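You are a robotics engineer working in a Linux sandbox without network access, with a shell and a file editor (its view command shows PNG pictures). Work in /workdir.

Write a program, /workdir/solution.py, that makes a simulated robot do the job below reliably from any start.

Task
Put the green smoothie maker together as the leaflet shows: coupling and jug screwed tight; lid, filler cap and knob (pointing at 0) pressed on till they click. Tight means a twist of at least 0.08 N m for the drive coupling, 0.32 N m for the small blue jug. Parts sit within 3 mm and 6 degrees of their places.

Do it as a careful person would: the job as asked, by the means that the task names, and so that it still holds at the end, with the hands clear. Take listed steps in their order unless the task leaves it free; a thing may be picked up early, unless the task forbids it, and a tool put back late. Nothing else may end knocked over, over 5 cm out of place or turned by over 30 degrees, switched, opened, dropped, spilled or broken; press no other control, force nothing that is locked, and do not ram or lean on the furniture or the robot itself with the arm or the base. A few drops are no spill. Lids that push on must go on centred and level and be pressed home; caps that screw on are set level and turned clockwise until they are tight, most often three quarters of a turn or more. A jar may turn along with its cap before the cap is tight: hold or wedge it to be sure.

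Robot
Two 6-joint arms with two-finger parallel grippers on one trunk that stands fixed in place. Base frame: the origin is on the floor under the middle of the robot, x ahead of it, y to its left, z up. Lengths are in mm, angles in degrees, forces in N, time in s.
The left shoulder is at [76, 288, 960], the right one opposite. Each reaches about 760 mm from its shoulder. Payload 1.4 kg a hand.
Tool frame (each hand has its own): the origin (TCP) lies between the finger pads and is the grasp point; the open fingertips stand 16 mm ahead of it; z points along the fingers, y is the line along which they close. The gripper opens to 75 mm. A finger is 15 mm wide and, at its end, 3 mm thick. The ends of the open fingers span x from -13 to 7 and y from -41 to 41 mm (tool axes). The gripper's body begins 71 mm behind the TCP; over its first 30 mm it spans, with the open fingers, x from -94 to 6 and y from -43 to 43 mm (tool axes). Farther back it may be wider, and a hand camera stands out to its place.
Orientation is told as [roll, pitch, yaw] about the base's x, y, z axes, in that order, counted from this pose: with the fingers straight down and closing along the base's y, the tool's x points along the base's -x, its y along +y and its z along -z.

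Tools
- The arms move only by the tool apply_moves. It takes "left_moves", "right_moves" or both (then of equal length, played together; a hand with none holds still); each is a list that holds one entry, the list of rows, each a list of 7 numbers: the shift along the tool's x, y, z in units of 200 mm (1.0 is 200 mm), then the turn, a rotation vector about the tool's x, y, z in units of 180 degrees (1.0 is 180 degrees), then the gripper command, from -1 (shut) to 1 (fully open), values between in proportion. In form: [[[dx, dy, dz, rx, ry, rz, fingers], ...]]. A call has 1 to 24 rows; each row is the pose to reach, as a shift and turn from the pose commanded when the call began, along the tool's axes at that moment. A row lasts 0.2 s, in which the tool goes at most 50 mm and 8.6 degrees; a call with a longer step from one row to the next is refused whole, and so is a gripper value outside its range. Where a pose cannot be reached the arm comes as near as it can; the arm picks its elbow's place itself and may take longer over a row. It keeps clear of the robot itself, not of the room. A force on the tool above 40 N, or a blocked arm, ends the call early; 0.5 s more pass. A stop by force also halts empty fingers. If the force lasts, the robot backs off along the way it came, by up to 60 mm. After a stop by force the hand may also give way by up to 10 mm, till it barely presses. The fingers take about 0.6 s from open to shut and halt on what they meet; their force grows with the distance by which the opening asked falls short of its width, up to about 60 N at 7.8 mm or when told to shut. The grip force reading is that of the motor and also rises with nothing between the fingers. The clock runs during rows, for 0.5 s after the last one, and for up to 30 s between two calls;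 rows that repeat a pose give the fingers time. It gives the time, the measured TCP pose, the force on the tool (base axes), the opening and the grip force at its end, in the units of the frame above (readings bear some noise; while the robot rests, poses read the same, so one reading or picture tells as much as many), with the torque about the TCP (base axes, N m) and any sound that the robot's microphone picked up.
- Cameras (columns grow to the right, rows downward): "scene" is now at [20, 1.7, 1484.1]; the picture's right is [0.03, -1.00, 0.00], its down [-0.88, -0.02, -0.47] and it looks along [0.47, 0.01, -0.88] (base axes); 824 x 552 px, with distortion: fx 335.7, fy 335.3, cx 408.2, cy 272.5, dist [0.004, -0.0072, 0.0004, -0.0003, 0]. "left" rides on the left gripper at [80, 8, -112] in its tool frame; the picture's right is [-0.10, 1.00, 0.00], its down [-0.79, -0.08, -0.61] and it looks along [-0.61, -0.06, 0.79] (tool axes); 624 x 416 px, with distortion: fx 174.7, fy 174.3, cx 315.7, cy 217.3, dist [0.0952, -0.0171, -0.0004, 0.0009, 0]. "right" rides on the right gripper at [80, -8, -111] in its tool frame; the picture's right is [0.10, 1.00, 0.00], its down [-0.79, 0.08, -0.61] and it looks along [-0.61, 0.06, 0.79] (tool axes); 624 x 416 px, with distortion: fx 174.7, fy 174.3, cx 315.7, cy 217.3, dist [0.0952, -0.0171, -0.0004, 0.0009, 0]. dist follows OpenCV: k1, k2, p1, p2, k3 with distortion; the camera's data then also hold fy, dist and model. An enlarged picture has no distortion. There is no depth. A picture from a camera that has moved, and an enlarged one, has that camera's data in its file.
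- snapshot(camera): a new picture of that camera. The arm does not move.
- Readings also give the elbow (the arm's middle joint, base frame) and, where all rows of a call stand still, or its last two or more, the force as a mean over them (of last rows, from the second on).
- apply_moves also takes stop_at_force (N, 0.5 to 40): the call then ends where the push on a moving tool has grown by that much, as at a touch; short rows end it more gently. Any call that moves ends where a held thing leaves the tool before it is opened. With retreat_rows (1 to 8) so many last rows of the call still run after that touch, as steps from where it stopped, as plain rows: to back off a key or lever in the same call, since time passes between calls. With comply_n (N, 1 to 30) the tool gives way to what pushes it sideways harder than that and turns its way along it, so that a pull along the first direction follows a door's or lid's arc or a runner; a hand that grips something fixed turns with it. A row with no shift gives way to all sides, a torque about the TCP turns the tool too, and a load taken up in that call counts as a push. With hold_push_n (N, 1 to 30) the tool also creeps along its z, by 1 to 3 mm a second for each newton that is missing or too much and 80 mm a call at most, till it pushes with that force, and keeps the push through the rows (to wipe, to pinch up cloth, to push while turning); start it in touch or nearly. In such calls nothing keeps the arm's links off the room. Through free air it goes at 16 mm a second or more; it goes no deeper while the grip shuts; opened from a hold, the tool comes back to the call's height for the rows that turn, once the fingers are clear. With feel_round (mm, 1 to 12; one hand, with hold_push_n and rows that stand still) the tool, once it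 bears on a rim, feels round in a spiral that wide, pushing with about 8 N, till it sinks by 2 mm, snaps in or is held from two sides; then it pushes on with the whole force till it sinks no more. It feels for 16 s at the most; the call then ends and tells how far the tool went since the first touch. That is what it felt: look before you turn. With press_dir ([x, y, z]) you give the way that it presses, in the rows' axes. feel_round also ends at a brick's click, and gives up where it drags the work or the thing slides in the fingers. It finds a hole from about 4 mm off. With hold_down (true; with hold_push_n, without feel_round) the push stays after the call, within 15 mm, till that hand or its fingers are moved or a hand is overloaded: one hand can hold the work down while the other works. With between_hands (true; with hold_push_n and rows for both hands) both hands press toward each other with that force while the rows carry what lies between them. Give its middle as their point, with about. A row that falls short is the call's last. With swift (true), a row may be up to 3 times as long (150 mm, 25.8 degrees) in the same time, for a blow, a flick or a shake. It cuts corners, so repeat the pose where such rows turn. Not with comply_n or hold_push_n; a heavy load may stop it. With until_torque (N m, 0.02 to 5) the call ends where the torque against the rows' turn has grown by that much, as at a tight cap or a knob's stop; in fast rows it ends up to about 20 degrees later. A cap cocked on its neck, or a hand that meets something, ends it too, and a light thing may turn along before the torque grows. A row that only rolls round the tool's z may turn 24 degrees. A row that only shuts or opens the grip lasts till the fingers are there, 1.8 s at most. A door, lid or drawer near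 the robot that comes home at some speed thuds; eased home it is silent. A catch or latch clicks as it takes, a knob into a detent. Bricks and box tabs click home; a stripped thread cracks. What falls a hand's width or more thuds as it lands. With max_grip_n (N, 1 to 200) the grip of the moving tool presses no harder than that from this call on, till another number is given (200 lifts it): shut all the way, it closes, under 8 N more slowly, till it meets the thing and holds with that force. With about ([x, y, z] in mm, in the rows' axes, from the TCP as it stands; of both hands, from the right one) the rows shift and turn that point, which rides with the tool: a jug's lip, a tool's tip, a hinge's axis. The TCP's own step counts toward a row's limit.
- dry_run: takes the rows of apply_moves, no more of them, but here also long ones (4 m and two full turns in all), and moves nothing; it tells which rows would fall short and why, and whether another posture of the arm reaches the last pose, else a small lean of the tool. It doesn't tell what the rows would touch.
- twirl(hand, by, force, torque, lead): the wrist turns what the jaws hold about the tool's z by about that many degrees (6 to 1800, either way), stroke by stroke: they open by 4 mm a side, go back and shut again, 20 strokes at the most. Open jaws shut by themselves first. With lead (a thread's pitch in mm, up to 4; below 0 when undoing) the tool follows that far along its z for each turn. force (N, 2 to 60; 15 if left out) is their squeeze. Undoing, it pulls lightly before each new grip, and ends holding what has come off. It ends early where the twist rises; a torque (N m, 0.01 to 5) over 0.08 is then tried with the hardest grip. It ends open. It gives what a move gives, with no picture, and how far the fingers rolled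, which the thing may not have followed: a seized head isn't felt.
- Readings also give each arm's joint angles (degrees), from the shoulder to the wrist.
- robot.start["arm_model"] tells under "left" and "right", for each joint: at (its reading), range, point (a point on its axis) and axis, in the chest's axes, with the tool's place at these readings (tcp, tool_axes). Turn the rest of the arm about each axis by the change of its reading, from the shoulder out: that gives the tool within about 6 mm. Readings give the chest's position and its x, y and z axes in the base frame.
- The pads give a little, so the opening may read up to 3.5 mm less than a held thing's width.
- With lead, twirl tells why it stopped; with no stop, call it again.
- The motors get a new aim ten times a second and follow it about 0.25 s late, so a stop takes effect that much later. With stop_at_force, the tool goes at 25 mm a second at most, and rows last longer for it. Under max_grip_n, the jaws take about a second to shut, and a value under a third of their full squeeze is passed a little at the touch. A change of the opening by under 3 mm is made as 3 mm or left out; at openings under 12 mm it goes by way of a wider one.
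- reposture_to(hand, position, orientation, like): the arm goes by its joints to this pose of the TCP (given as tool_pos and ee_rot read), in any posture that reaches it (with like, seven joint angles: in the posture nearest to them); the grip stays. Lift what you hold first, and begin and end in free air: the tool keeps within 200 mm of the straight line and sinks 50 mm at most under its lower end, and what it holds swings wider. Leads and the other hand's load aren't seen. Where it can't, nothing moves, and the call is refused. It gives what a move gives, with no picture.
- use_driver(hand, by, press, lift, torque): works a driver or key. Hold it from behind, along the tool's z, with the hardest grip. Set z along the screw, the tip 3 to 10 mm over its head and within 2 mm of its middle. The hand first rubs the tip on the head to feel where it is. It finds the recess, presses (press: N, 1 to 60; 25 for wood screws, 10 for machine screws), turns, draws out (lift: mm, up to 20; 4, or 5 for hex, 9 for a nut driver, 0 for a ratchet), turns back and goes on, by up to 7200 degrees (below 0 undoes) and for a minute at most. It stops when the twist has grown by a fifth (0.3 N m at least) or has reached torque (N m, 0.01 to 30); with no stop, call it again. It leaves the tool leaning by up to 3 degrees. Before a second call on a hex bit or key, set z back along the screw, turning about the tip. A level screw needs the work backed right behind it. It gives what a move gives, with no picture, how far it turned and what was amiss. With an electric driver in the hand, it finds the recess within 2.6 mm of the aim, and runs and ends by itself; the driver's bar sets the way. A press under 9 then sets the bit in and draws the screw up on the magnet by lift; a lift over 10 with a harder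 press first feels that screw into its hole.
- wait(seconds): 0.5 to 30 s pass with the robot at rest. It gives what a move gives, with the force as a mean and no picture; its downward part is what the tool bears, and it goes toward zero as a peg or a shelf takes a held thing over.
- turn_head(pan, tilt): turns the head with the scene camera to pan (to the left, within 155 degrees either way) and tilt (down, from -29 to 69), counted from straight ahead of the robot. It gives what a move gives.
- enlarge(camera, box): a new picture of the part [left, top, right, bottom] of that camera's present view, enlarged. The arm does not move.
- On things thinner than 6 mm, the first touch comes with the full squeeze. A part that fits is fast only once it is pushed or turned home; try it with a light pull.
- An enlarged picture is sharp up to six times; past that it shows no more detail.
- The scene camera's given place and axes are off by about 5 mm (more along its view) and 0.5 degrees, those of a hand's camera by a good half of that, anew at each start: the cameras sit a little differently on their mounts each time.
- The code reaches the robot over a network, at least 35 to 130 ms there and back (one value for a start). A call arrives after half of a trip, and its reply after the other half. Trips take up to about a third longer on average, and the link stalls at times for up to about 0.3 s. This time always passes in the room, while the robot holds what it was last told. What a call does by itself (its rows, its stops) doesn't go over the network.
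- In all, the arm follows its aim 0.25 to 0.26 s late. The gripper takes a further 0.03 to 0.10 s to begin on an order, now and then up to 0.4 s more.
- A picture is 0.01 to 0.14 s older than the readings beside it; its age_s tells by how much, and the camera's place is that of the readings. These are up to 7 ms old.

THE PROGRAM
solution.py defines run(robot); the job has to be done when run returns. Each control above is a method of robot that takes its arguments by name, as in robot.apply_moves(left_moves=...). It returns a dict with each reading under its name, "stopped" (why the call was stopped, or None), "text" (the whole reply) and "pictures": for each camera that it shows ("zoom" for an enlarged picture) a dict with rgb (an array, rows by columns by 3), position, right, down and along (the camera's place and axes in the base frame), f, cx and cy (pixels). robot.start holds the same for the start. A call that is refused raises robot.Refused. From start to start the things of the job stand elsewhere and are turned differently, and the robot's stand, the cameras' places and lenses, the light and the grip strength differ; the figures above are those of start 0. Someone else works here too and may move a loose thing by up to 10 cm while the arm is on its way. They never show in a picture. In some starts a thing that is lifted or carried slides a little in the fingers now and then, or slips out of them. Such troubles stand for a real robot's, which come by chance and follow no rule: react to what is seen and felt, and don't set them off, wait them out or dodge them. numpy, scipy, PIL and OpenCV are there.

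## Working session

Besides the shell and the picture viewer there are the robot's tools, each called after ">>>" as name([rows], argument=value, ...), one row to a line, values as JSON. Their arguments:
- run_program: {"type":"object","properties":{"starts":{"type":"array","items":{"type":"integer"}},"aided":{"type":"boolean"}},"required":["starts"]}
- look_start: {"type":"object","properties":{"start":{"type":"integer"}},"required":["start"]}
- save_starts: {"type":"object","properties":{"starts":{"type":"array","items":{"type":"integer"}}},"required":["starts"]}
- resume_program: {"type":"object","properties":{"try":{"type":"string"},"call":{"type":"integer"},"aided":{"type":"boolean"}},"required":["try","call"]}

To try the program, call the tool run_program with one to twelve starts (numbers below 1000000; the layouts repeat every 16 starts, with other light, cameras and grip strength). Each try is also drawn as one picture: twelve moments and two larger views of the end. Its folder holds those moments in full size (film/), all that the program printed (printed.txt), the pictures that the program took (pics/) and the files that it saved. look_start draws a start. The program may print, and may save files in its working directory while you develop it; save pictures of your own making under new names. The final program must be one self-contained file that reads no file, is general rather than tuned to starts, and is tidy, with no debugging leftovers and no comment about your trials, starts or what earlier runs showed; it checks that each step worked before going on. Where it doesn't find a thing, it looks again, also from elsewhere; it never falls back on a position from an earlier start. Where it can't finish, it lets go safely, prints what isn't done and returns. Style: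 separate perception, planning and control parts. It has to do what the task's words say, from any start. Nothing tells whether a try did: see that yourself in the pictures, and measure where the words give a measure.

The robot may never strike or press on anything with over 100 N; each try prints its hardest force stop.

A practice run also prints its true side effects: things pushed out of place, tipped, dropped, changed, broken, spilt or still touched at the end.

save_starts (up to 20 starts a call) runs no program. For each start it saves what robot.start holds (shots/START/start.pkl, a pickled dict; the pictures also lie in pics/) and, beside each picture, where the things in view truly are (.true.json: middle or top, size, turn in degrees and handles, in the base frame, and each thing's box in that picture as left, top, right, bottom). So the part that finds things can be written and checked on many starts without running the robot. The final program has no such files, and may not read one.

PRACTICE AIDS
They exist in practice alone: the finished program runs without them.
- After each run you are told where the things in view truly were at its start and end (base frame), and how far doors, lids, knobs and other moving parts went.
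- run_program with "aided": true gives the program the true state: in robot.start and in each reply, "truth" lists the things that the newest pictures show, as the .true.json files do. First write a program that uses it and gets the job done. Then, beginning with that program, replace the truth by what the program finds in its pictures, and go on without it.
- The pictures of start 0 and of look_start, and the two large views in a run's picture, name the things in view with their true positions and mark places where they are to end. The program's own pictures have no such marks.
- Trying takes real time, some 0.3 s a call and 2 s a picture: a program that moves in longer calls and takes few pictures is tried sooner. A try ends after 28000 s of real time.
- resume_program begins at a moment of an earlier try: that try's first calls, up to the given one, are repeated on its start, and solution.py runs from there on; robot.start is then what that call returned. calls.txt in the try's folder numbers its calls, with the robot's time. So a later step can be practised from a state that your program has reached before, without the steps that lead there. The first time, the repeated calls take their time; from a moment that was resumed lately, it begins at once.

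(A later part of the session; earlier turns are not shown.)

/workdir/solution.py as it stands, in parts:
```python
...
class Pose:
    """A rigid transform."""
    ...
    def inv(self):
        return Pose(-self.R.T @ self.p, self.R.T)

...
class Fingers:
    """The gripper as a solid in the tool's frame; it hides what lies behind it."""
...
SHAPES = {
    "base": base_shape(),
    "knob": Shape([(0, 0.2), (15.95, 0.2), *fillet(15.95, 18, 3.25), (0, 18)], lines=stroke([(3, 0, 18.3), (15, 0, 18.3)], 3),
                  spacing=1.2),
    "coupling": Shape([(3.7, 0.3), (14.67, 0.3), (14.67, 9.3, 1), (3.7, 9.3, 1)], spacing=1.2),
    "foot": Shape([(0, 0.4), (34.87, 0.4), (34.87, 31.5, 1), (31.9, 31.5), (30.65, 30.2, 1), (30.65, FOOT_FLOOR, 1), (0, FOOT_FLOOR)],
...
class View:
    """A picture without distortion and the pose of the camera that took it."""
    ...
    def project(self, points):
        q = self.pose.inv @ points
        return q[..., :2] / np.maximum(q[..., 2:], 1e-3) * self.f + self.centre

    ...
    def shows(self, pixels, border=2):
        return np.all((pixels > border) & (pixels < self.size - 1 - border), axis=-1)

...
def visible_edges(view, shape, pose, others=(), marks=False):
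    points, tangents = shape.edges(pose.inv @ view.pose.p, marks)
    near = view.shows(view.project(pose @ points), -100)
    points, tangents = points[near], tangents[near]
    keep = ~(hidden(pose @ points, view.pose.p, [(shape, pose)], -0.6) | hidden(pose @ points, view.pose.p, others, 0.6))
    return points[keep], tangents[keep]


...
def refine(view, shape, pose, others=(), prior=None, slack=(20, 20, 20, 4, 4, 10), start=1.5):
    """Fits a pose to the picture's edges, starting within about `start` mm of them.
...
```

```bash
cd /workdir && python3 mont.py /tmp/m.png 2 700 runs/058_start269/dbg/143_base.jpg runs/058_start269/dbg/146_base.jpg runs/058_start269/dbg/169_base.jpg runs/058_start269/dbg/172_base.jpg; cat src/g_plan.py | sed -n 150,423p
```

```text
        merit = np.minimum(reach / 15, 1)
        near = np.flatnonzero(reach > 0)
        if len(near):
            spheres = placed(hand_spheres(grip.opening, self.side, 9), [poses[i] for i in near])
            withdrawn = clearance(spheres + [*40 * outward, 0], things if part.toppled else {"robot": Pose()})
            gap = (np.minimum(clearance(spheres, things), withdrawn) - 3) / 8
            merit[near] = np.minimum(merit[near], gap) * 0.6 + 0.4 * merit[near] * (gap > 0)
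            if part.p[2] < TRAY + 50:
                screens = {other: pose for other, pose in things.items() if other not in (grip.name, "table")}
                merit[near] *= np.interp(room(SIGHT_LINE, [poses[i] for i in near], screens), [-20, -1, 0], [0.02, 0.45, 1])
        straight = np.cos(np.radians(YAWS - bearing(part.p - self.linkage.root)))
        return np.where(merit > 0, merit + 0.1 * (1 + straight) + 0.15 * np.cos(np.radians(2 * lean - 30)), -1.0)

    def table(self, grip, part, things, leans=LEANS, **options):
        sides = (-1, 1) if grip.wall else (0,)
        return {(lean, side): self.merits(grip, part, lean, side, things, **options) for lean in leans for side in sides}

    def route(self, start, end, spheres, things):
        """Poses from start to end by way of the joints, raised as far as it takes to stay clear."""
        wanted = min(18.0, *room(spheres, [start, end], things)) - 1
        best, widest = None, -np.inf
        for level in np.arange(min(start.p[2], end.p[2]), 1130, 25):
            stations = [self.linkage.inverse(start)]
            stations += [self.within_reach(pose.raised(level - pose.p[2])) for pose in (start, end) if level > pose.p[2]]
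            stations.append(self.linkage.inverse(end))
            path = [self.linkage.forward(joints) for a, b in zip(stations, stations[1:])
                    for joints in np.linspace(a, b, int(np.abs(b - a).max() / 4) + 2)[1:]]
            gap = room(spheres, path, things).min()
            if gap > widest + 0.5:
                best, widest = path, gap
            if gap >= wanted:
                break
        return best

    def vantage(self, point, swing, lean, back, up, things):
        """A pose within easy reach from which the hand's camera sees a point below the fingers."""
        yaw = bearing(point - self.linkage.root) + swing
        for extra in range(0, 50, 5):
            for rise in (0, 40, 80):
                pose = Pose(point + (up + rise) * UP - (back + extra) * heading(yaw), tool_axes(yaw, lean + extra))
                if self.margin(pose) > 10 and room(hand_spheres(75, self.side), [pose], things)[0] > 25:
                    return pose
        return None

    @contextmanager
    def trial(self, grip, part, grasp):
        """Notes a grasp on a part at that pose as failed, unless all goes well."""
        self.failures.append((grip, part, grasp))
        yield
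        self.failures.pop()

    def grasps(self, grip, scene, **options):
        """The merits of the grasps on a part where it is; those like one that has failed on it there count less."""
        part = scene.things[grip.name]
        table = self.table(grip, part, scene.around(), **options)
        for failed, place, (failed_yaw, failed_lean, _) in self.failures:
            for (lean, _), merits in table.items() if failed is grip and part.gap(place)[0] < 20 else ():
                alike = (np.abs(wrap(YAWS - failed_yaw)) < 12) & (abs(lean - failed_lean) < 12) & (merits > 0.1)
                merits[alike] = 0.1 + 0.2 * (merits[alike] - 0.1)
        return table

    def pickings(self, name, scene):
        """The merits of the grasps in which a loose part can be taken, as nearly as can be within its lanes."""
        astray = np.zeros(len(YAWS))
        for toward, spread in scene.lanes.get(name, ()):
            astray = np.maximum(astray, np.abs(wrap(YAWS - toward, 180)) - spread)
        return narrowed(self.grasps(GRIPS[name], scene), *(lambda lean, most=most: astray <= most for most in (0, 5, 10, 20)))

    def seatings(self, name, scene):
        """The merits of the grasps in which a part can be set on its seat with the camera watching, with reach to spare."""
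        for spare in np.arange(self.spare, -1, -3):
            puts = self.table(GRIPS[name], scene.seat(name), scene.around(name), rise=25, tip=SEATS[name].tip, spare=spare)
            if best_merit(puts) > 0.3:
                break
        least = min([lean for (lean, _), put in puts.items() if put.max() > 0.3], default=90)
        return narrowed(puts, lambda lean: outlook(name, scene) & (lean <= max(least, GRIPS[name].greatest_lean)))

    def transfer(self, name, scene):
        """The grasp (yaw, lean, side) that suits both a part's place and its seat, and the part's turn on the seat; or None."""
        part, puts, period = scene.things[name], self.seatings(name, scene), SEATS[name].period
        if best_merit(puts) < 0:
            raise Trouble(f"the seat of the {name} is out of reach")
        scores, grasps = common_grasps(self.pickings(name, scene), puts)
        turns = wrap(part.yaw - scene.seat(name).yaw + YAWS)
        scores[np.abs(misfit(turns, period)) > 2.6] = -np.inf
        best = scores.argmax()
        log('plan', name, scores[best], grasps[best], turns[best])  # dev
        return (grasps[best], turns[best] - misfit(turns[best], period)) if scores[best] > -4 else None

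    def stopover(self, name, scene):
        """A grasp and a free place on the worktop, with the right turn, for a part that can't go straight to its seat; or None."""
        part, picks, seatings = scene.things[name], self.pickings(name, scene), self.seatings(name, scene)
        spots = [spot for spot in free_spots(name, scene)
                 if spot[0] > 230 + SHAPES[name].radius and np.hypot(*(spot - self.linkage.root)[:2]) < 570]
        if scene.on_worktop(name) and not scene.lanes.get(name):
            spots.append(np.append(scene.stands.get(name, part.p)[:2] if part.toppled else part.p[:2], TRAY))
        turns = part.yaw - scene.seat(name).yaw + YAWS[:, None] + YAWS
        choices = []
        while spots and len(choices) < 5 and best_merit(picks) > 0.1:
            spot = min(spots, key=lambda spot: np.linalg.norm(spot - part.p))
            spots = [other for other in spots if np.linalg.norm(other - spot) > 15 + SHAPES[name].radius / 2]
            puts = self.table(GRIPS[name], upright(spot), scene.around(name))
            there, grasps = common_grasps(picks, puts, least=0.1)
            onward = minimum_filter1d(common_grasps(puts, seatings, least=0.15)[0], 5, mode="wrap")
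            scores = (there[:, None] + onward - 0.1 * np.abs(misfit(turns, SEATS[name].period))).max(axis=1)
            best = scores.argmax()
            log('plan stop', name, spot, scores[best], grasps[best], YAWS[best])  # dev
            if np.isfinite(scores[best]):
                choices.append((scores[best] - 0.05 * len(choices), grasps[best], upright(spot, part.yaw + YAWS[best])))
        return max(choices, key=lambda choice: choice[0])[1:] if choices else None

    def turnabout(self, name, scene):
        """A grasp on the neck of the toppled jug, and where to lay it down with its mouth nearer to an arm; or None."""
        def remoteness(pose):
            return min(abs(np.hypot(*(pose @ (250 * UP) - Linkage(side).root)[:2]) - 330) for side in (-1, 1))

        picks = {key: pick for key, pick in self.grasps(NECK, scene, leans=np.arange(-90, 91, 10)).items() if pick.max() > 0.2}
        places = [place for place in resting_places(name, scene) if remoteness(place) < remoteness(scene.things[name]) - 40
                  and np.hypot(*(place.p - self.linkage.root)[:2]) < 620]
        places.sort(key=lambda place: remoteness(place) + 0.3 * place.gap(scene.things[name])[0])
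        for place in places if picks else ():
            puts = {key: self.merits(NECK, place, *key, scene.around(name)) for key in picks}
            merit, grasp = lasting_grasp(picks, puts, wrap(place.yaw - scene.things[name].yaw))
            if merit > 0.2:
                log('plan turn', merit, grasp, fp(place), bearing(place.R[:, 2]))  # dev
                return grasp, place
        return None

    def stroke(self, name, scene, angle):
        """The grasp from which a seated part can be turned farthest toward that angle."""
        part = scene.things[name]
        starts = self.grasps(GRIPS[name], scene, leans=LEANS[::2], rise=20)
        ways = self.table(GRIPS[name], part, scene.around(name), LEANS[::2], rise=10, spare=7)
        best = (-np.inf,)
        for key, start in starts.items():
            turn = np.minimum(free_turn(ways[key], int(np.sign(angle)) or 1), abs(angle))
            end = ways[key][(np.arange(len(YAWS)) + (np.sign(angle) * turn / 5).astype(int)) % len(YAWS)]
            score = (turn + 25 * (start + end)) * np.where(outlook(name, scene), 1, 0.2) - 40 * awkwardness(key[0])
            score[start <= 0] = -np.inf
            best = max(best, (score.max(), (YAWS[score.argmax()], *key)))
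        log('stroke plan', name, best)  # dev
        if not np.isfinite(best[0]):
            raise Trouble(f"the {name} is out of reach")
        return best[1]

    def tuck(self, name, scene, toward):
        """The grasp that has the fingers at that side of a part on its seat."""
        scores = {(lean, side): np.where(merits > 0, merits - awkwardness(lean) + 4 * side * np.sin(np.radians(toward - YAWS)), 0)
                  for (lean, side), merits in self.seatings(name, scene).items()}
        key = max(scores, key=lambda key: scores[key].max())
        return (YAWS[scores[key].argmax()], *key)

    def drag(self, name, scene, change):
        """The grasp on the collar or the foot by which the base can be slid as asked, and that change; None if there is none."""
        base, part = scene.things["base"], scene.things[name]
        there = {other: change @ pose if other in scene.mounted else pose for other, pose in scene.around().items()}
        starts, ends = self.table(GRIPS[name], part, scene.around()), self.table(GRIPS[name], change @ part, there)
        off_slot = (np.abs(wrap(YAWS - base.yaw, 180)) > 27) | (name != "base")
        merit, grasp = lasting_grasp({key: start * off_slot for key, start in starts.items()}, ends, change.yaw)
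        return (grasp, change) if merit > 0 else None

    def free_way(self, name, scene, grasp, angle):
        """How far toward that angle the hand can turn a seated part in that grasp; only short turns may go near the limits."""
        yaw, lean, side = grasp

        def free(spare):
            merits = self.merits(GRIPS[name], scene.seat(name), lean, side, scene.around(name), rise=10, spare=spare)
            return free_turn(merits, int(np.sign(angle)) or 1)[np.argmin(np.abs(wrap(YAWS - yaw)))]

        return np.sign(angle) * min(max(free(7), min(free(0), 25)), abs(angle))


def outlook(name, scene):
    """For each of YAWS, whether the camera has a good view of a part's seat."""
    toward, spread = SEATS[name].sector
    return np.abs(wrap(YAWS + 180 - scene.seat(name).yaw - toward)) <= spread


def best_merit(table):
    return max(merits.max() for merits in table.values())


def narrowed(table, *rules):
    """A table of merits with only the yaws that a rule allows at each lean, by the first rule that leaves a good grasp."""
    for allowed in rules:
        kept = {key: np.where(allowed(key[0]), merits, -1.0) for key, merits in table.items()}
        if best_merit(kept) > 0.3:
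            return kept
    return table


def misfit(turn, period):
    """By how much a part's turn on its seat is off the nearest one that fits."""
    return wrap(turn, period) if period else 0 * turn


def common_grasps(picks, puts, least=0.0):
    """For each of YAWS as the hand's turn on the way: the score of the best grasp that has merit in both tables, and that grasp."""
    keys = sorted(picks.keys() & puts.keys())
    ends = (np.arange(len(YAWS))[:, None] + YAWS // 5) % len(YAWS)
    scores = []
    for key in keys:
        pick, put = picks[key][:, None], puts[key][ends]
        both = np.minimum(pick, put)
        scores.append(np.where(both > least, both + 0.1 * (pick + put) - awkwardness(key[0]), -np.inf))
    scores = np.vstack(scores)
    return scores.max(axis=0), [(YAWS[row % len(YAWS)], *keys[row // len(YAWS)]) for row in scores.argmax(axis=0)]


def lasting_grasp(starts, ends, turn):
    """The best grasp that has merit both before and after a turn about the upright, as (merit, grasp)."""
    merits = {key: np.minimum(starts[key], np.roll(ends[key], -round(turn / 5))) for key in starts}
    key = max(merits, key=lambda key: merits[key].max())
    return merits[key].max(), (YAWS[merits[key].argmax()], *key)


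def free_turn(merits, way):
    """For each of YAWS, by how many degrees the hand can go on turning that way."""
    free = [np.roll(merits, -way * k) > 0.2 for k in range(1, 25)]
    return 5 * np.cumprod(free, axis=0).sum(axis=0)


def among(places, points):
    """Which points lie between places that are known to be on the worktop, or nearly so."""
    hull = cv2.convexHull(np.float32(places)[:, :2].copy())
    return np.array([cv2.pointPolygonTest(hull, tuple(point[:2]), True) > -4 for point in points])


def free_spots(name, scene):
    """Places between those where things have stood that are level and leave room for a part."""
    spots = WORKTOP[::4, ::4].reshape(-1, 3)
    spots = spots[among(scene.places, spots)]
    stand, width = BULK[name][0][0][1], np.abs(part_spheres(name, Pose())[:, :2]).max()
    disc = np.vstack([circle(radius, int(radius)) for radius in np.arange(4, max(stand + 8, 35), 5)])
    spheres = np.hstack([spots + top_of(name) / 2 * UP, np.full((len(spots), 1), width + 12)])
    return spots[scene.worktop.plain(spots[:, None] + disc).all(axis=1) & (clearance(spheres[:, None], scene.around(name, "table")) > 0)]


def resting_places(name, scene):
    """Poses in which a toppled part lies clear of the other things, with both ends between places where things have stood."""
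    part, spots = scene.things[name], WORKTOP[::13, ::13].reshape(-1, 3)
    known = [*scene.places, part.p, part @ (top_of(name) * UP)]
    shifts = (spots[among(known, spots)] - part.p) * [1, 1, 0]
    places = [part.turned(turn * UP, part.p).shifted(shift) for turn in range(-150, 151, 30) for shift in shifts]
    clear = room(part_spheres(name, Pose()), places, scene.around(name, "table")) > 15
    return list(np.array(places)[clear & among(known, [place @ (top_of(name) * UP) for place in places])])


def handier_place(scene):
    """Where the base should be slid over the bare table so that both arms reach it well; None if it may stay."""
    base = scene.things["base"]
    left, right = Linkage(1).root, Linkage(-1).root
    wrists = SHAFT + 100 * np.array([heading(angle) for angle in (-74, 0, 74)])

    def stretch(pose):
        knob = np.linalg.norm((pose @ wrists - left)[:, :2], axis=1).min() + 45
        return max(500, knob * ("knob" not in scene.mounted), *(np.hypot(*(pose.p - root)[:2]) for root in (left, right)))

    def cost(pose):
        distance, turn = base.gap(pose)
        return stretch(pose) + 0.1 * distance + 0.4 * turn

    if stretch(base) < 545:
        return None
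    outline = [(x, y, 0) for x in range(50, 147, 4) for y in (-44, 44)] + [(146, y, 0) for y in range(-44, 45, 4)]
    outline = np.vstack([circle(62, 90), outline])
    places = [upright(base.p + distance * heading(direction), base.yaw + turn) for direction in range(100, 261, 4)
              for distance in range(8, 230, 4) for turn in (0, -10, 10, -25, 25)]
    for place in sorted(places, key=cost):
        if cost(place) > cost(base) - 15:
            return None
        if all(scene.worktop.bare(base.toward(place, share) @ outline).all() for share in np.linspace(1, 0.1, 19)):
            return place
    return None
```

View /tmp/m.png

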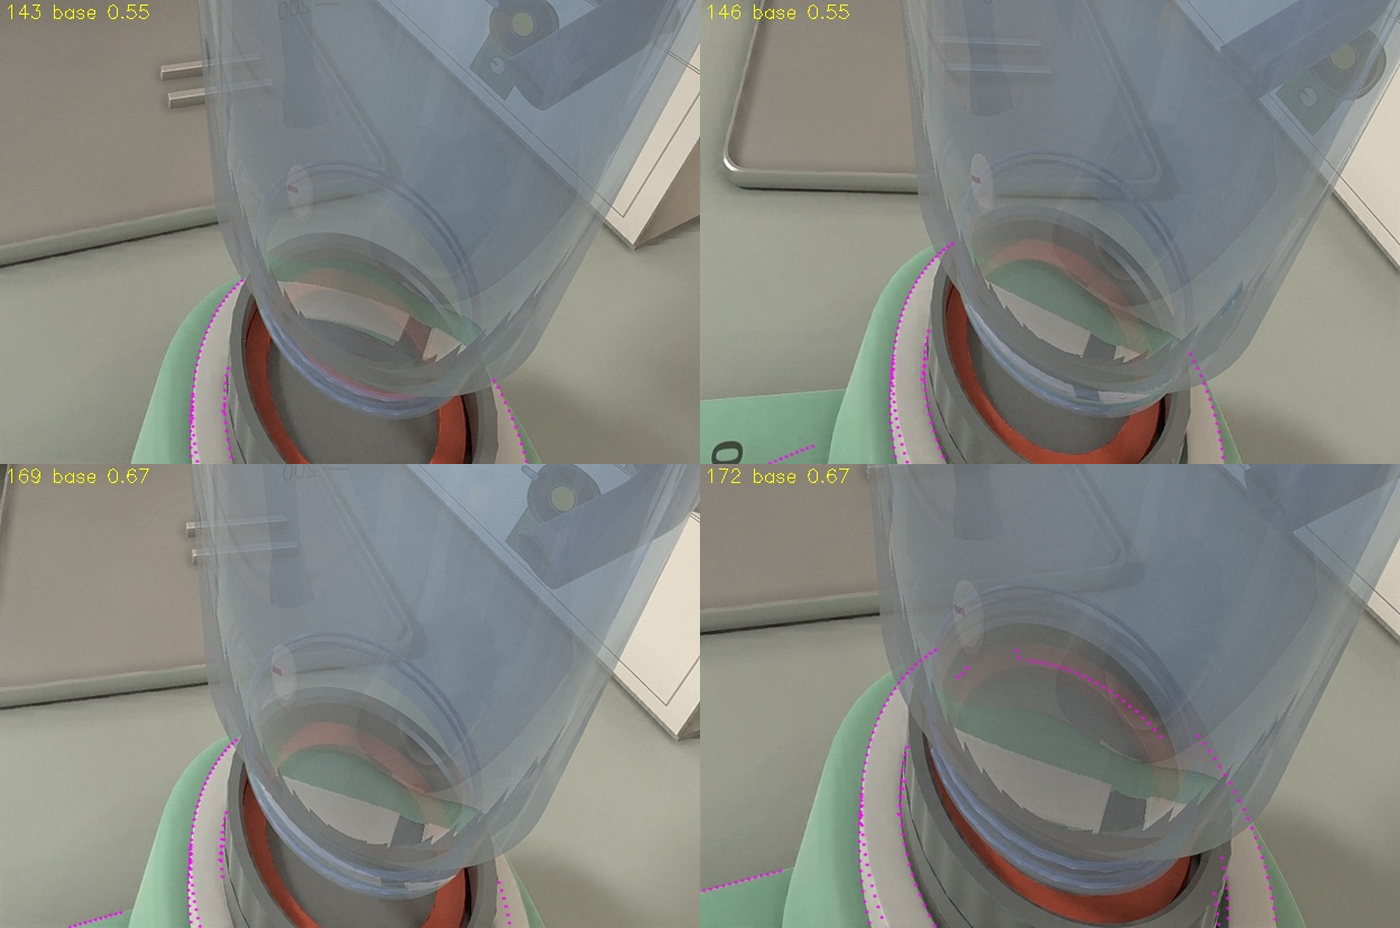

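```bash
cd /workdir && cat src/c_fit.py; sed -n 1,54p src/b_parts.py
```

```text
# =============================================================================
# Perception: pictures and model fitting
# =============================================================================


def camera_pose(picture):
    axes = np.array([picture["right"], picture["down"], picture["along"]]).T
    return Pose(picture["position"], Rotation.from_matrix(axes).as_matrix())


class View:
    """A picture without distortion and the pose of the camera that took it."""

    def __init__(self, picture, pose=None):
        self.f = float(picture["f"])
        self.centre = np.array([picture["cx"], picture["cy"]], float)
        self.rgb = np.ascontiguousarray(picture["rgb"])
        if picture.get("dist") is not None:
            lens = np.array([[self.f, 0, self.centre[0]], [0, picture["fy"], self.centre[1]], [0, 0, 1]])
            ideal = np.array([[self.f, 0, self.centre[0]], [0, self.f, self.centre[1]], [0, 0, 1]])
            self.rgb = cv2.undistort(self.rgb, lens, np.array(picture["dist"], float), None, ideal)
        self.pose = pose or camera_pose(picture)
        self.size = np.array(self.rgb.shape[1::-1])
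        self._tone = None
        self._grain = {}

    def project(self, points):
        q = self.pose.inv @ points
        return q[..., :2] / np.maximum(q[..., 2:], 1e-3) * self.f + self.centre

    def ray(self, pixels):
        flat = (np.asarray(pixels, float) - self.centre) / self.f
        return unit(np.concatenate([flat, np.ones(flat.shape[:-1] + (1,))], axis=-1) @ self.pose.R.T)

    def on_level(self, pixels, z):
        ray = self.ray(pixels)
        return self.pose.p + ray * (z - self.pose.p[2]) / np.minimum(ray[..., 2:], -1e-3)

    def scale(self, point):
        """Pixels per millimetre at a point."""
        return self.f / max((self.pose.inv @ point)[2], 10.0)

    def shows(self, pixels, border=2):
        return np.all((pixels > border) & (pixels < self.size - 1 - border), axis=-1)

    @property
    def tone(self):
        """Brightness and two colour differences, on a scale that evens out the exposure."""
        if self._tone is None:
            level = np.log(cv2.GaussianBlur(self.rgb.astype(np.float32), (0, 0), 0.9) + 25)
            mix = np.array([[0.3, 0.5, 0.2], [1.0, -1.0, 0.0], [0.4, 0.4, -0.8]], np.float32)
            self._tone = level @ mix.T
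        return self._tone

    def grain(self, shrink):
        """The direction of the edges as a double-angle field, in a picture so many times smaller."""
        if shrink not in self._grain:
            tone = cv2.GaussianBlur(self.tone, (0, 0), 0.5 * shrink)[::shrink, ::shrink]
            gx, gy = (cv2.Sobel(tone, cv2.CV_32F, *d) / 8 for d in ((1, 0), (0, 1)))
            power = (gx * gx + gy * gy).sum(axis=2) + 0.012 ** 2
            field = np.dstack([(gx * gx - gy * gy).sum(axis=2), (2 * gx * gy).sum(axis=2)]) / power[..., None]
            self._grain[shrink] = cv2.GaussianBlur(field, (0, 0), 0.7)
        return self._grain[shrink]


def sample(image, pixels):
    flat = np.asarray(pixels, np.float32).reshape(len(pixels), -1, 2)
    values = cv2.remap(image, flat, None, cv2.INTER_LINEAR, borderMode=cv2.BORDER_REPLICATE)
    return values.reshape(np.shape(pixels)[:-1] + image.shape[2:])


def hidden(points, eye, solids, grow):
    """Which points are hidden from the eye by any of the (solid, pose) pairs, grown by so many mm."""
    steps = np.concatenate([np.arange(1.0, 20), np.arange(20, 130, 2.5)])
    path = points[:, None] + unit(eye - points)[:, None] * steps[:, None]
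    covered = np.zeros(len(points), bool)
    for solid, pose in solids:
        covered |= solid.contains(pose.inv @ path, grow).any(axis=1)
    return covered


def visible_edges(view, shape, pose, others=(), marks=False):
    points, tangents = shape.edges(pose.inv @ view.pose.p, marks)
    near = view.shows(view.project(pose @ points), -100)
    points, tangents = points[near], tangents[near]
    keep = ~(hidden(pose @ points, view.pose.p, [(shape, pose)], -0.6) | hidden(pose @ points, view.pose.p, others, 0.6))
    return points[keep], tangents[keep]


def edge_pixels(view, pose, points, tangents):
    pixels = view.project(pose @ points)
    along = unit(view.project(pose @ (points + 0.1 * tangents)) - pixels)
    return pixels, along[:, ::-1] * [1, -1]


def double_angle(normals):
    return np.stack([normals[:, 0] ** 2 - normals[:, 1] ** 2, 2 * normals[:, 0] * normals[:, 1]], axis=1)


def best_yaw(view, shape, pose, turns, others, doubt=0.1):
    """The pose turned about its axis by that one of turns which fits the shape's marks best; wide turns meet doubt."""
    shrink = int(np.clip(round(0.5 * view.scale(pose.p)), 1, 4))
    scores = []
    for turn in turns:
        turned = pose @ upright((0, 0, 0), turn)
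        pixels, normals = edge_pixels(view, turned, *visible_edges(view, shape, turned, others, marks=True))
        agreement = np.sum(sample(view.grain(shrink), pixels / shrink) * double_angle(normals), axis=1) if len(pixels) else []
        scores.append(np.sum(agreement * view.shows(pixels)) / (len(pixels) + 10) - doubt * (abs(turn) > 15))
    return pose @ upright((0, 0, 0), turns[np.argmax(scores)])


def pointer_yaw(view, pose):
    """The knob's pose, turned to where its top is reddest."""
    turns = np.arange(0, 360, 2)
    spokes = circle(1.0, len(turns))[:, None] * np.arange(5.0, 15)[:, None] + SHAPES["knob"].height * UP
    redness = gaussian_filter1d(sample(view.tone, view.project(pose @ spokes))[..., 1].mean(axis=1), 3, mode="wrap")
    return pose @ upright((0, 0, 0), turns[redness.argmax()] * (redness.max() > np.median(redness) + 0.08))


def match_template(view, pixels, normals, reach, shrink):
    """The best shift (pixels, within reach) of a set of edges over the picture, and its score."""
    field = view.grain(shrink)
    span = int(np.ceil(reach / shrink))
    cells = np.round(pixels / shrink).astype(int)
    low, high = cells.min(axis=0), cells.max(axis=0)
    template = np.zeros((high[1] - low[1] + 1, high[0] - low[0] + 1, 2), np.float32)
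    np.add.at(template, (cells[:, 1] - low[1], cells[:, 0] - low[0]), double_angle(normals) / len(pixels))
    size = tuple(int(v) for v in high - low + 1 + 2 * span)
    move = np.float32([[1, 0, span - low[0]], [0, 1, span - low[1]]])
    scores = cv2.matchTemplate(cv2.warpAffine(field, move, size), template, cv2.TM_CCORR)
    _, best, _, where = cv2.minMaxLoc(scores)
    return (np.array(where) - span) * shrink, best


def search(view, shape, guesses, reach, others=(), level=False):
    """Slides each guessed pose over the picture by up to reach mm; gives (score, pose), best first.

    With level, the pose keeps its height; otherwise it keeps its distance from the camera.
    """
    found = []
    for pose in guesses:
        points, tangents = visible_edges(view, shape, pose, others)
        if len(points) < 12:
            continue
        middle = pose @ points.mean(axis=0)
        scale = view.scale(middle)
        pixels, normals = edge_pixels(view, pose, points, tangents)
        shrink = int(np.clip(round(scale * max(0.7, shape.radius / 45)), 1, 6))
        shift, score = match_template(view, pixels, normals, min(reach * scale, 400), shrink)
        pixel = view.project(middle) + shift
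        if level:
            moved = view.on_level(pixel, middle[2])
        else:
            ray = view.ray(pixel)
            moved = view.pose.p + ray * (view.f / scale) / (ray @ view.pose.R[:, 2])
        found.append((score, pose.shifted(moved - middle)))
    return sorted(found, key=lambda item: -item[0])


def nearest_edges(view, pixels, normals, spread):
    """For each model edge: the offset (pixels) to the likeliest picture edge, and its weight."""
    reach = int(np.ceil(2.5 * spread)) + 2
    offsets = np.arange(-reach, reach + 1.0)
    along = normals[:, ::-1] * [-1, 1]
    grid = (pixels[:, None, None] + offsets[:, None, None] * normals[:, None, None]
            + np.array([-2.0, 0.0, 2.0])[:, None] * along[:, None, None])
    profile = sample(view.tone, grid).mean(axis=2)
    slope = np.linalg.norm(profile[:, 2:] - profile[:, :-2], axis=2) / 2
    plain = slope * np.exp(profile[:, 1:-1, 0])
    left, middle, right = plain[:, :-2], plain[:, 1:-1], plain[:, 2:]
    position = offsets[2:-2] + np.clip(0.5 * (left - right) / np.minimum(left - 2 * middle + right, -1e-9), -0.5, 0.5)
    slope = slope[:, 1:-1]
    strength = np.where((middle >= left) & (middle > right), slope ** 2 / (slope ** 2 + 0.02 ** 2), 0)
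    merit = strength * slope ** 0.3 * np.exp(-0.5 * (position / (1.5 * spread)) ** 2)
    rows, best = np.arange(len(pixels)), merit.argmax(axis=1)
    return position[rows, best], strength[rows, best] * view.shows(pixels, 3)


class Fit:
    """A fitted pose, the share of the model's edges that the picture bears out, and its information."""

    def __init__(self, pose, quality, information):
        self.pose, self.quality, self.information = pose, quality, information

    @property
    def sure(self):
        """Whether the fit can be trusted; less shows of a thing on its side."""
        return self.quality >= (0.5 if self.pose.toppled else 0.62)


def refine(view, shape, pose, others=(), prior=None, slack=(20, 20, 20, 4, 4, 10), start=1.5):
    """Fits a pose to the picture's edges, starting within about `start` mm of them.

    The pose is drawn toward the prior with the given slack (mm and degrees, in the prior's axes).
    """
    prior = prior or pose
    axes = np.kron(np.eye(2), prior.R)
    stiffness = axes @ np.diag(1 / np.array(slack, float) ** 2) @ axes.T
    scale = view.scale(pose.p)
    floor = max(0.8, 0.2 * scale)
    information = np.zeros((6, 6))
    for turn, spread in enumerate(np.geomspace(max(start * scale, 1.5 * floor), floor, 9)):
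        if turn % 3 == 0:
            points, tangents = visible_edges(view, shape, pose, others)
        if len(points) < 12:
            return Fit(pose, 0.0, information)
        pixels, normals = edge_pixels(view, pose, points, tangents)
        offset, strength = nearest_edges(view, pixels, normals, min(spread, 25))
        local = view.pose.inv @ (pose @ points)
        depth = np.maximum(local[:, 2:], 10)
        toward = np.hstack([normals, -np.sum(normals * local[:, :2] / depth, axis=1, keepdims=True)])
        toward = (view.f / depth * toward) @ view.pose.R.T
        jacobian = np.hstack([toward, np.radians(np.cross(points @ pose.R.T, toward))])
        away = np.concatenate([pose.p - prior.p, rot_vector(pose.R @ prior.R.T)])
        step = np.zeros(6)
        for _ in range(3):
            weight = strength / (1 + ((offset - jacobian @ step) / spread) ** 2) ** 2 / (3 * spread) ** 2
            information = jacobian.T @ (weight[:, None] * jacobian)
            step = np.linalg.solve(information + stiffness, jacobian.T @ (weight * offset) - stiffness @ away)
        pose = Pose(pose.p + step[:3], rot(step[3:]) @ pose.R)
    inside = view.shows(pixels, 3)
    close = np.abs(offset - jacobian @ step) < 1.6 * floor
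    quality = np.sum(close * np.minimum(1, 2.5 * strength)) / max(inside.sum(), 0.6 * len(inside))
    return Fit(pose, quality, information)



TABLE, TRAY = 740.0, 744.0
PLATE_FRONT, PLATE_TOP = 176.0, 858.0
COLLAR_FLOOR, COLLAR_TOP, COLLAR_IN, COLLAR_OUT, SLOT = 92.75, 104.0, 36.0, 45.0, 7.75
SHAFT = np.array([94.0, 0.0, 34.5])
FOOT_FLOOR = 19.4
DIGITS = (
    [[(0, 5.1), (-1.7, 4.6), (-2.8, 3.3), (-3.35, 1.2), (-3.35, -1.2), (-2.8, -3.3), (-1.7, -4.6), (0, -5.1), (1.7, -4.6),
      (2.8, -3.3), (3.35, -1.2), (3.35, 1.2), (2.8, 3.3), (1.7, 4.6)],
     [(0, 3.6), (-1.1, 3), (-1.5, 1.2), (-1.5, -1.2), (-1.1, -3), (0, -3.6), (1.1, -3), (1.5, -1.2), (1.5, 1.2), (1.1, 3)]],
    [[(1, 5.05), (-0.8, 5.05), (-3.3, 3.4), (-3.3, 1.9), (-0.85, 3.4), (-0.85, -3.55), (-3.35, -3.55), (-3.35, -5.05),
      (3.35, -5.05), (3.35, -3.55), (1, -3.55)]],
    [[(2, 4.7), (0, 5.1), (-2.2, 4.4), (-3.3, 2.4), (-1.5, 2.2), (-0.9, 3.3), (0.3, 3.6), (1.3, 3.1), (1.5, 2), (0.8, 0.8),
      (-2.9, -2.9), (-3.45, -3.8), (-3.45, -5.05), (3.45, -5.05), (3.45, -3.55), (-1.3, -3.55), (2.3, -0.1), (3.2, 1.4), (3.2, 3.2)]],
    [[(0, 5.05), (-2.3, 4.3), (-3.3, 2.5), (-1.5, 2.3), (-0.6, 3.5), (1, 3.3), (1.4, 1.8), (0.5, 0.9), (-1, 0.8), (-1, -0.7),
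      (1.1, -1), (1.7, -2.2), (1, -3.3), (-0.8, -3.3), (-1.7, -2.1), (-3.5, -2.3), (-2.3, -4.4), (0, -5.05), (2.3, -4.5),
      (3.5, -2.9), (3.3, -1.2), (1.6, 0.1), (3, 1.2), (3.3, 3), (2.2, 4.5)]])


def base_shape():
    """The motor base: x points from the collar to the panel, the slots and the "0" lie along y."""
    lines = []
    for end in (-1, 1):
        for side in (-SLOT, SLOT):
            a, b = (np.array([side, end * np.sqrt(r * r - SLOT * SLOT), COLLAR_TOP]) for r in (COLLAR_IN, COLLAR_OUT))
            down = (COLLAR_FLOOR - COLLAR_TOP) * UP
            lines += [(a, b), (a, a + down), (b, b + down)]
    for number, outlines in enumerate(DIGITS):
        middle = SHAFT + [-0.5, -0.25, 0] + 26.2 * heading(45 * number - 90)
        for outline in outlines:
            points = [middle + [-v, u, 0] for u, v in outline]
            lines += zip(points, points[1:] + points[:1])
    rods = [rod for rod in rounded_edges((50, -44.15, 2.8), (135, 44.15, SHAFT[2]), 6.2) if rod[3][0] >= 0]
    rods += [(SHAFT, SHAFT + 7.5 * UP, 3), (COLLAR_FLOOR * UP, (COLLAR_FLOOR + 6.3) * UP, 3)]
    profile = [(0, 4), (63, 4), (61, 40), (51, COLLAR_FLOOR - 3), (48, COLLAR_FLOOR), (COLLAR_OUT, COLLAR_FLOOR, 1),
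               (COLLAR_OUT, COLLAR_TOP, 1), (COLLAR_IN, COLLAR_TOP, 1), (COLLAR_IN, COLLAR_FLOOR, 1), (0, COLLAR_FLOOR)]
    return Shape(profile, boxes=[[(40, -42.5, 4.5), (133.4, 42.5, 33)]], rods=rods, lines=lines, spacing=1.8,
                 cuts=[[(-SLOT, -50, COLLAR_FLOOR), (SLOT, 50, COLLAR_TOP + 2)]], outline=(COLLAR_FLOOR - 0.1, 999))


LUGS = [[(33, -6.5, 0.4), (45.25, 6.5, 10.1)], [(-45.25, -6.5, 0.4), (-33, 6.5, 10.1)]]
HANDLE = [((57, 0, 131.5), (78, 0, 129.7), 7), ((91.2, 0, 118), (87.2, 0, 74), 7), ((78, 0, 64.8), (52, 0, 55.3), 7)]
JUG_WALL = Shape([(26, 0), (30, 0), (30, 10), (42.4, 29.5), (55, 127), (55, 144), (54.9, 146), (40.4, 29.5), (26, 9)],
                 rods=HANDLE, clear=True, spacing=3, outline=(-1, 145))
JUG_BEAD = Shape([(54 + 1.3 * np.cos(a), 148.5 + 1.3 * np.sin(a)) for a in np.radians(range(-165, 180, 30))], spacing=2.5)
SHAPES = {
    "base": base_shape(),
    "knob": Shape([(0, 0.2), (15.95, 0.2), *fillet(15.95, 18, 3.25), (0, 18)], lines=stroke([(3, 0, 18.3), (15, 0, 18.3)], 3),
                  spacing=1.2),
    "coupling": Shape([(3.7, 0.3), (14.67, 0.3), (14.67, 9.3, 1), (3.7, 9.3, 1)], spacing=1.2),
    "foot": Shape([(0, 0.4), (34.87, 0.4), (34.87, 31.5, 1), (31.9, 31.5), (30.65, 30.2, 1), (30.65, FOOT_FLOOR, 1), (0, FOOT_FLOOR)],
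                  boxes=LUGS, lines=[edge for lug in LUGS for edge in box_edges(*lug)]),
    "ring": Shape([(23, 0.55), (29.5, 0.55), (29.5, 3.45, 1), (23, 3.45, 1)], spacing=1.5),
```

```bash
cd /workdir && sed -n 1,148p src/g_plan.py; cat harness.py | sed -n 1,200p
```

```text
# =============================================================================
# Planning: clearance, grasps and routes
# =============================================================================

# What each thing fills: tubes (inner radius, outer radius, bottom, top) and boxes (low corner, high corner).
BULK = {
    "base": ([(0, 63, 0, 55), (0, 57, 55, 82), (0, 50, 82, COLLAR_FLOOR), (COLLAR_IN, COLLAR_OUT, 90, COLLAR_TOP)],
             [((40, -43, 0), (134.5, 43, 34.5))]),
    "knob": ([(0, 16, 0, 18)], []),
    "coupling": ([(0, 15, 0, 12)], []),
    "foot": ([(0, 35, 0, FOOT_FLOOR), (31, 35, 0, 32)], [((-45, -7, 0), (45, 7, 10))]),
    "ring": ([(23, 30, 0, 4)], []),
    "jug": ([(26, 31, 0, 12), (26, 44, 12, 35), (42, 50, 35, 95), (49, 53, 95, 125), (52, 55, 125, 150)],
            [((48, -7, 46), (99, 7, 138))]),
    "lid": ([(0, 58, 0, 15), (18, 26, 0, 30)], []),
    "cap": ([(0, 22, 0, 28)], []),
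    "robot": ([], [((-100, -450, 793), (PLATE_FRONT, 450, PLATE_TOP)),
                   ((0, 240, 850), (120, 360, 990)), ((0, -360, 850), (120, -240, 990))]),
    "table": ([], [((-2000, -2000, 0), (2000, 2000, TRAY))]),
}
HAND_BODY = np.array([*((x, y, -88, 19) for x in (-78, -44, -10) for y in (-32, 0, 32)), *((-84, y, -59, 9) for y in range(-36, 37, 12)),
                      *((-44, 0, z, 38) for z in (-125, -165, -205))])
SIGHT_LINE = np.linspace((16, 0, -15, 8), (72, 0, -100, 3), 6)


def top_of(name):
    return max(tube[3] for tube in BULK[name][0])


def clearance(spheres, things):
    """The least gap between spheres (..., n, 4) and the named things at their poses."""
    points, least = spheres[..., :3], np.inf
    for name, pose in things.items():
        local = pose.inv @ points
        flat = np.stack([np.hypot(local[..., 0], local[..., 1]), local[..., 2]], axis=-1)
        tubes, boxes = BULK[name]
        spans = [(flat, (r0 or -r1, z0), (r1, z1)) for r0, r1, z0, z1 in tubes] + [(local, *box) for box in boxes]
        for where, low, high in spans:
            outside = np.maximum(np.subtract(low, where), where - high)
            gap = np.linalg.norm(np.maximum(outside, 0), axis=-1) + np.minimum(outside.max(axis=-1), 0)
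            least = np.minimum(least, (gap - spheres[..., 3]).min(axis=-1))
    return least


def hand_spheres(opening, side, tip_allowance=0.0):
    """Spheres (x, y, z, radius) that cover the hand, in the tool's frame."""
    spheres = []
    for back in (0, 7, 15, 24, 35, 48, 63, 80):
        radius = -tip_allowance * max(0, 1 - back / 30)
        for x in np.linspace(-7 - 0.9 * back, 7, 2 + back // 14):
            for y in (opening / 2, opening / 2 + min(3 + 0.36 * back, 26)):
                spheres += [(x, y, 16 - back, radius), (x, -y, 16 - back, radius)]
    return np.array([*spheres, *HAND_BODY, (84, 8 * side, -117, 24), (45, 0, -130, 16)], float)


def part_spheres(name, held):
    """Points on the outside of a held part, in the tool's frame."""
    tubes, boxes = BULK[name]
    points = [r * heading(a) + z * UP for _, r, *ends in tubes for z in ends for a in range(0, 360, 30)]
    points += [corner for box in boxes for edge in box_edges(*box) for corner in edge]
    return np.hstack([held @ np.array(points), np.zeros((len(points), 1))])


def placed(spheres, poses):
    return np.array([np.hstack([pose @ spheres[:, :3], spheres[:, 3:]]) for pose in poses])


def room(spheres, poses, things):
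    """The clearance of the hand's spheres at each pose."""
    return clearance(placed(spheres, poses), things)


class Grip:
    """How a part is taken, with the fingertips at that height: across its middle, or by its wall.

    The wall has that radius. The fingers come from the part's top (end 1) or, on a toppled part, from its bottom (end -1).
    Beyond the greatest lean the camera no longer sees the part's seat.
    """

    def __init__(self, name, opening, height, weight=0.0, wall=0.0, force=200, greatest_lean=90, end=1):
        self.name, self.opening, self.height, self.weight = name, opening, height, weight
        self.wall, self.force, self.greatest_lean, self.end = wall, force, greatest_lean, end
        self.depth = top_of(name) - height if end > 0 else height

    def outward(self, part):
        """The way in which the fingers come off a part at that pose."""
        return self.end * part.R[:, 2] if part.toppled else UP

    def way_off(self, part, gap):
        """The shift that takes the fingertips off the part and leaves a gap."""
        return (self.depth + gap) * self.outward(part)

    def pose(self, part, yaw, lean, side=0, tip=0.0):
        """The tool's pose at a part, which may lie askew or is to be tipped with its far side down."""
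        middle = part @ ((self.height + self.end * 0.2 * max(0, lean - 50)) * UP)
        axes, across = tool_axes(yaw, lean), side * self.wall * heading(yaw + 90)
        toe = axes @ [7 if lean >= 0 else -7, 0, 16]
        pose = Pose(middle + across - (axes @ [1, 0, 9]) * [1, 1, 0] - toe[2] * UP, axes)
        if part.tilt > 4.5:
            pose = pose.turned(rot_vector(rot_between(UP, self.end * part.R[:, 2])), middle)
        return pose.turned(side * tip * heading(yaw), part.p - across) if tip else pose


GRIPS = {grip.name: grip for grip in (
    Grip("base", 32, COLLAR_FLOOR + 1, wall=40.4),
    Grip("knob", 44, 3),
    Grip("coupling", 46, 1.5),
    Grip("foot", 24, 22, weight=1.0, wall=33),
    Grip("ring", 16, -3, wall=26.25, force=15),
    Grip("jug", 40, 131, weight=2.0, wall=54, greatest_lean=40),
    Grip("lid", 72, 17.5, weight=0.6),
    Grip("cap", 62, 10.5),
)}
NECK = Grip("jug", 75, 10, weight=2.0, end=-1)
YAWS = np.arange(-180, 180, 5)
LEANS = np.arange(-45, 75, 5)


def awkwardness(lean):
    """The more the tool leans, the lower its camera gets."""
    return max(0, lean - 25) ** 2 / 400


class Planner:
    """Chooses grasps and routes for one arm."""

    def __init__(self, calibration):
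        self.calibration, self.side = calibration, calibration.side
        self.failures, self.spare = [], 3.0

    @property
    def linkage(self):
        return self.calibration.linkage

    def margin(self, pose):
        """How far the joints stay from their limits at a pose; below zero it is out of reach."""
        joints = self.linkage.inverse(pose) - self.calibration.offsets
        return min(np.min(joints - JOINT_LOW), np.min(JOINT_HIGH - joints))

    def within_reach(self, pose):
        joints = self.linkage.inverse(pose, JOINT_LOW[ELBOW] + 3) - self.calibration.offsets
        return np.clip(joints, JOINT_LOW + 3, JOINT_HIGH - 3) + self.calibration.offsets

    def merits(self, grip, part, lean, side, things, rise=35.0, tip=0.0, spare=0.0):
        """How good each of YAWS is for holding the part at that pose, with the camera seeing it; below zero it will not do."""
        poses, outward = [grip.pose(part, yaw, lean, side, tip) for yaw in YAWS], grip.outward(part)


# ---- development harness ----
import pickle, time, os, sys, traceback
np.set_printoptions(precision=1, suppress=True, linewidth=200)
KEY = dict(knob='knob', coupling='coupling', ring='ring', foot='foot', base='base', cap='cap', lid='lid', jug='blue')
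def true_pose(tr, n):
    t = [t for t in tr if KEY[n] in t['name']]
    if not t: return None
    t = t[0]; p = np.array(t['centre']); p[2] = t['foot_top_z'][0]
    if n == 'base': return upright(p, t['yaw'] - 90) @ Pose([-35.5, 0, 0])
    if n == 'jug': return upright(p, t['yaw'] + 180) @ Pose([-21.5, 0, 0])
    if n == 'knob': return upright(p, t['yaw'] + 180)
    return upright(p, t['yaw'])
LOG = [None]
def log(*a):
    if LOG[0] is None: LOG[0] = open('log.txt', 'w')
    print(*a, file=LOG[0], flush=True)
def fp(P):
    return 'None' if P is None else '%s yaw %.1f tilt %.1f' % (P.p, P.yaw, P.tilt)
SKIP = ('time', 'left_', 'right_', 'chest', 'head', 'left j', 'right j', 'truth', 'stops so far')
class Logged:
    def __init__(s, robot, n=0):
        s.r = robot; s.start = robot.start; s.Refused = robot.Refused; s.n = n; s.truth = {}; s.note(robot.start); s.t = robot.start['time']
    def note(s, r):
        for t in r.get('truth') or []:
            s.truth[t['name']] = t
    def true(s, n): return true_pose(list(s.truth.values()), n)
    def tinfo(s, n):
        t = [t for t in s.truth.values() if KEY[n] in t['name']]
        return '%s %s tilt %s' % (n, fp(s.true(n))[:-9], t[0]['tilt']) if t else n + ' ?'
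    def __getattr__(s, name):
        f = getattr(s.r, name)
        def call(**kw):
            s.n += 1
            r = f(**kw); s.note(r); s.t = r.get('time', s.t)
            if name in ('enlarge', 'snapshot', 'dry_run'): return r
            hands = [h for h in ('left', 'right') if h + '_moves' in kw or kw.get('hand') == h]
            o = {k: (np.round(v, 2).tolist() if isinstance(v, list) else v) for k, v in kw.items() if not k.endswith('_moves')}
            extra = [l for l in r['text'].split('\n') if l.strip() and not l.startswith(SKIP)]
            log('  #%d t%.1f %s %s' % (s.n, s.t, name[:5], o or ''), *['%s rows %d p%s F%s T%s w%.1f/%.0f' % (h[0], len(kw.get(h + '_moves', [[]])[0]), np.array(r[h + '_tool_pos']), np.array(r[h + '_wrist_force']), r[h + '_torque'], r[h + '_grip_width'], r[h + '_gripper_force']) for h in hands], ' | '.join(extra)[:260])
            return r
        return call
NPIC = [0]
def show(view, items, tag, others=(), flip=True):
    im = ((view.rgb[..., ::-1] / 255.) ** .7 * 255).astype(np.uint8).copy()
    for sh, pose in items:
        p, t = visible_edges(view, sh, pose, others)
        for u in view.project(pose @ p):
            if abs(u).max() < 5000: cv2.circle(im, tuple(np.round(u * 16).astype(int)), 12, (255, 0, 255), -1, cv2.LINE_AA, 4)
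    if flip: im = cv2.rotate(im, cv2.ROTATE_180)
    NPIC[0] += 1; cv2.putText(im, '%d %s' % (NPIC[0], tag), (4, 16), 0, .55, (0, 255, 255), 1)
    os.makedirs('dbg', exist_ok=True)
    nm = lambda sh: next((k for k in SHAPES if SHAPES[k] is sh), getattr(sh, 'half', 0) * 2)
    pickle.dump(dict(f=view.f, c=view.centre, png=cv2.imencode('.png', view.rgb)[1], cam=(view.pose.p, view.pose.R), items=[(nm(a), b.p, b.R) for a, b in items], others=[(nm(a), b.p, b.R) for a, b in others]), open('dbg/%03d_%s.pkl' % (NPIC[0], tag.split()[0]), 'wb'))
    cv2.imwrite('dbg/%03d_%s.jpg' % (NPIC[0], tag.split()[0]), im)

def report(H, seat, tag):
    name = H.part; P = H.part_pose; p = Pose(P.p - seat.p, P.R @ seat.R.T); sp = SEATS[name]; rb = H.arm.robot
    t, h = rb.true(name), rb.true(sp.host)
    log(tag, name, 'est', fp(p), '| true', None if t is None or h is None else t.p - (h @ sp.pose).p, rb.tinfo(name)[-18:])
```

```bash
cd /workdir && cat dv.py | head -40; cat > t92.py <<'EOF'
import pickle,glob,numpy as np,cv2,sys
from solution import *
def load(f):
    d=pickle.load(open(f,'rb'))
    v=View(dict(f=d['f'],cx=d['c'][0],cy=d['c'][1],rgb=cv2.imdecode(d['png'],1)),Pose(*d['cam']))
    sh=lambda n: SHAPES[n] if isinstance(n,str) else Fingers(n)
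    return v,[(sh(a),Pose(p,R)) for a,p,R in d['items']],[(sh(a),Pose(p,R)) for a,p,R in d['others']],d
if __name__=='__main__':
  for f in sorted(glob.glob('runs/058_start269/dbg/*_base.pkl')):
    n=int(f.split('/')[-1][:3])
    if not 122<n<192: continue
    v,items,others,d=load(f)
    if not any(a=='jug' for a,_,_ in d['others']): continue
    s,p=items[0]
    pts,t=visible_edges(v,s,p,others); ins=v.shows(v.project(p@pts),3)
    fit=refine(v,s,p,others,start=0.5)
    print(n,len(pts),ins.sum(),'q %.2f'%fit.quality,'q inside %.2f'%(fit.quality*max(ins.sum(),.6*len(pts))/ins.sum()),np.round(p.p,1),np.round(np.sqrt(np.diag(np.linalg.inv(fit.information+np.diag([0,0,1/9,.4,.4,.02]))))[:3],2))
EOF
python3 t92.py
```

```text
import os
for f in ('a_head','f_kin','b_models','b_parts','c_fit','d_calib','e_survey','g_plan','h_control'):
    if os.path.exists(f'/workdir/src/{f}.py'): exec(open(f'/workdir/src/{f}.py').read())
_s=open('/workdir/devvis.py').read().split('\n',1)[1]
exec(_s)
log=lambda *a:None
130 182 65 q 0.52 q inside 0.88 [523.8   5.5 740.5] [2.1 2.3 1.1]
131 244 96 q 0.40 q inside 0.61 [524.7   6.  740.5] [2.2 2.2 1.1]
143 180 65 q 0.53 q inside 0.88 [523.6   5.3 741. ] [2.1 2.2 1.1]
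144 157 63 q 0.64 q inside 0.96 [524.1   5.6 740.8] [2.2 2.4 1.1]
146 238 95 q 0.54 q inside 0.81 [523.8   5.4 740.1] [1.8 2.1 0.8]
147 265 127 q 0.73 q inside 0.91 [522.3  10.2 733.4] [0.5 1.3 1.7]
149 179 71 q 0.57 q inside 0.86 [526.1  13.7 727.1] [2.2 2.3 1.8]
150 193 67 q 0.46 q inside 0.80 [522.4   6.9 731.6] [2.3 2.4 1.7]
159 194 70 q 0.53 q inside 0.88 [523.6   5.5 740.8] [2.1 2.2 1. ]
160 202 70 q 0.51 q inside 0.88 [524.4   6.  740.6] [2.2 2.3 1.1]
169 165 74 q 0.67 q inside 0.90 [525.3  13.  728.6] [2.1 2.3 1.7]
171 226 118 q 0.63 q inside 0.72 [523.9   8.6 736.5] [1.4 1.6 0.7]
172 264 150 q 0.66 q inside 0.70 [523.1   6.2 740.7] [1.4 1.3 0.5]
174 236 116 q 0.75 q inside 0.91 [522.6   5.  740.1] [1.3 1.3 0.5]
```

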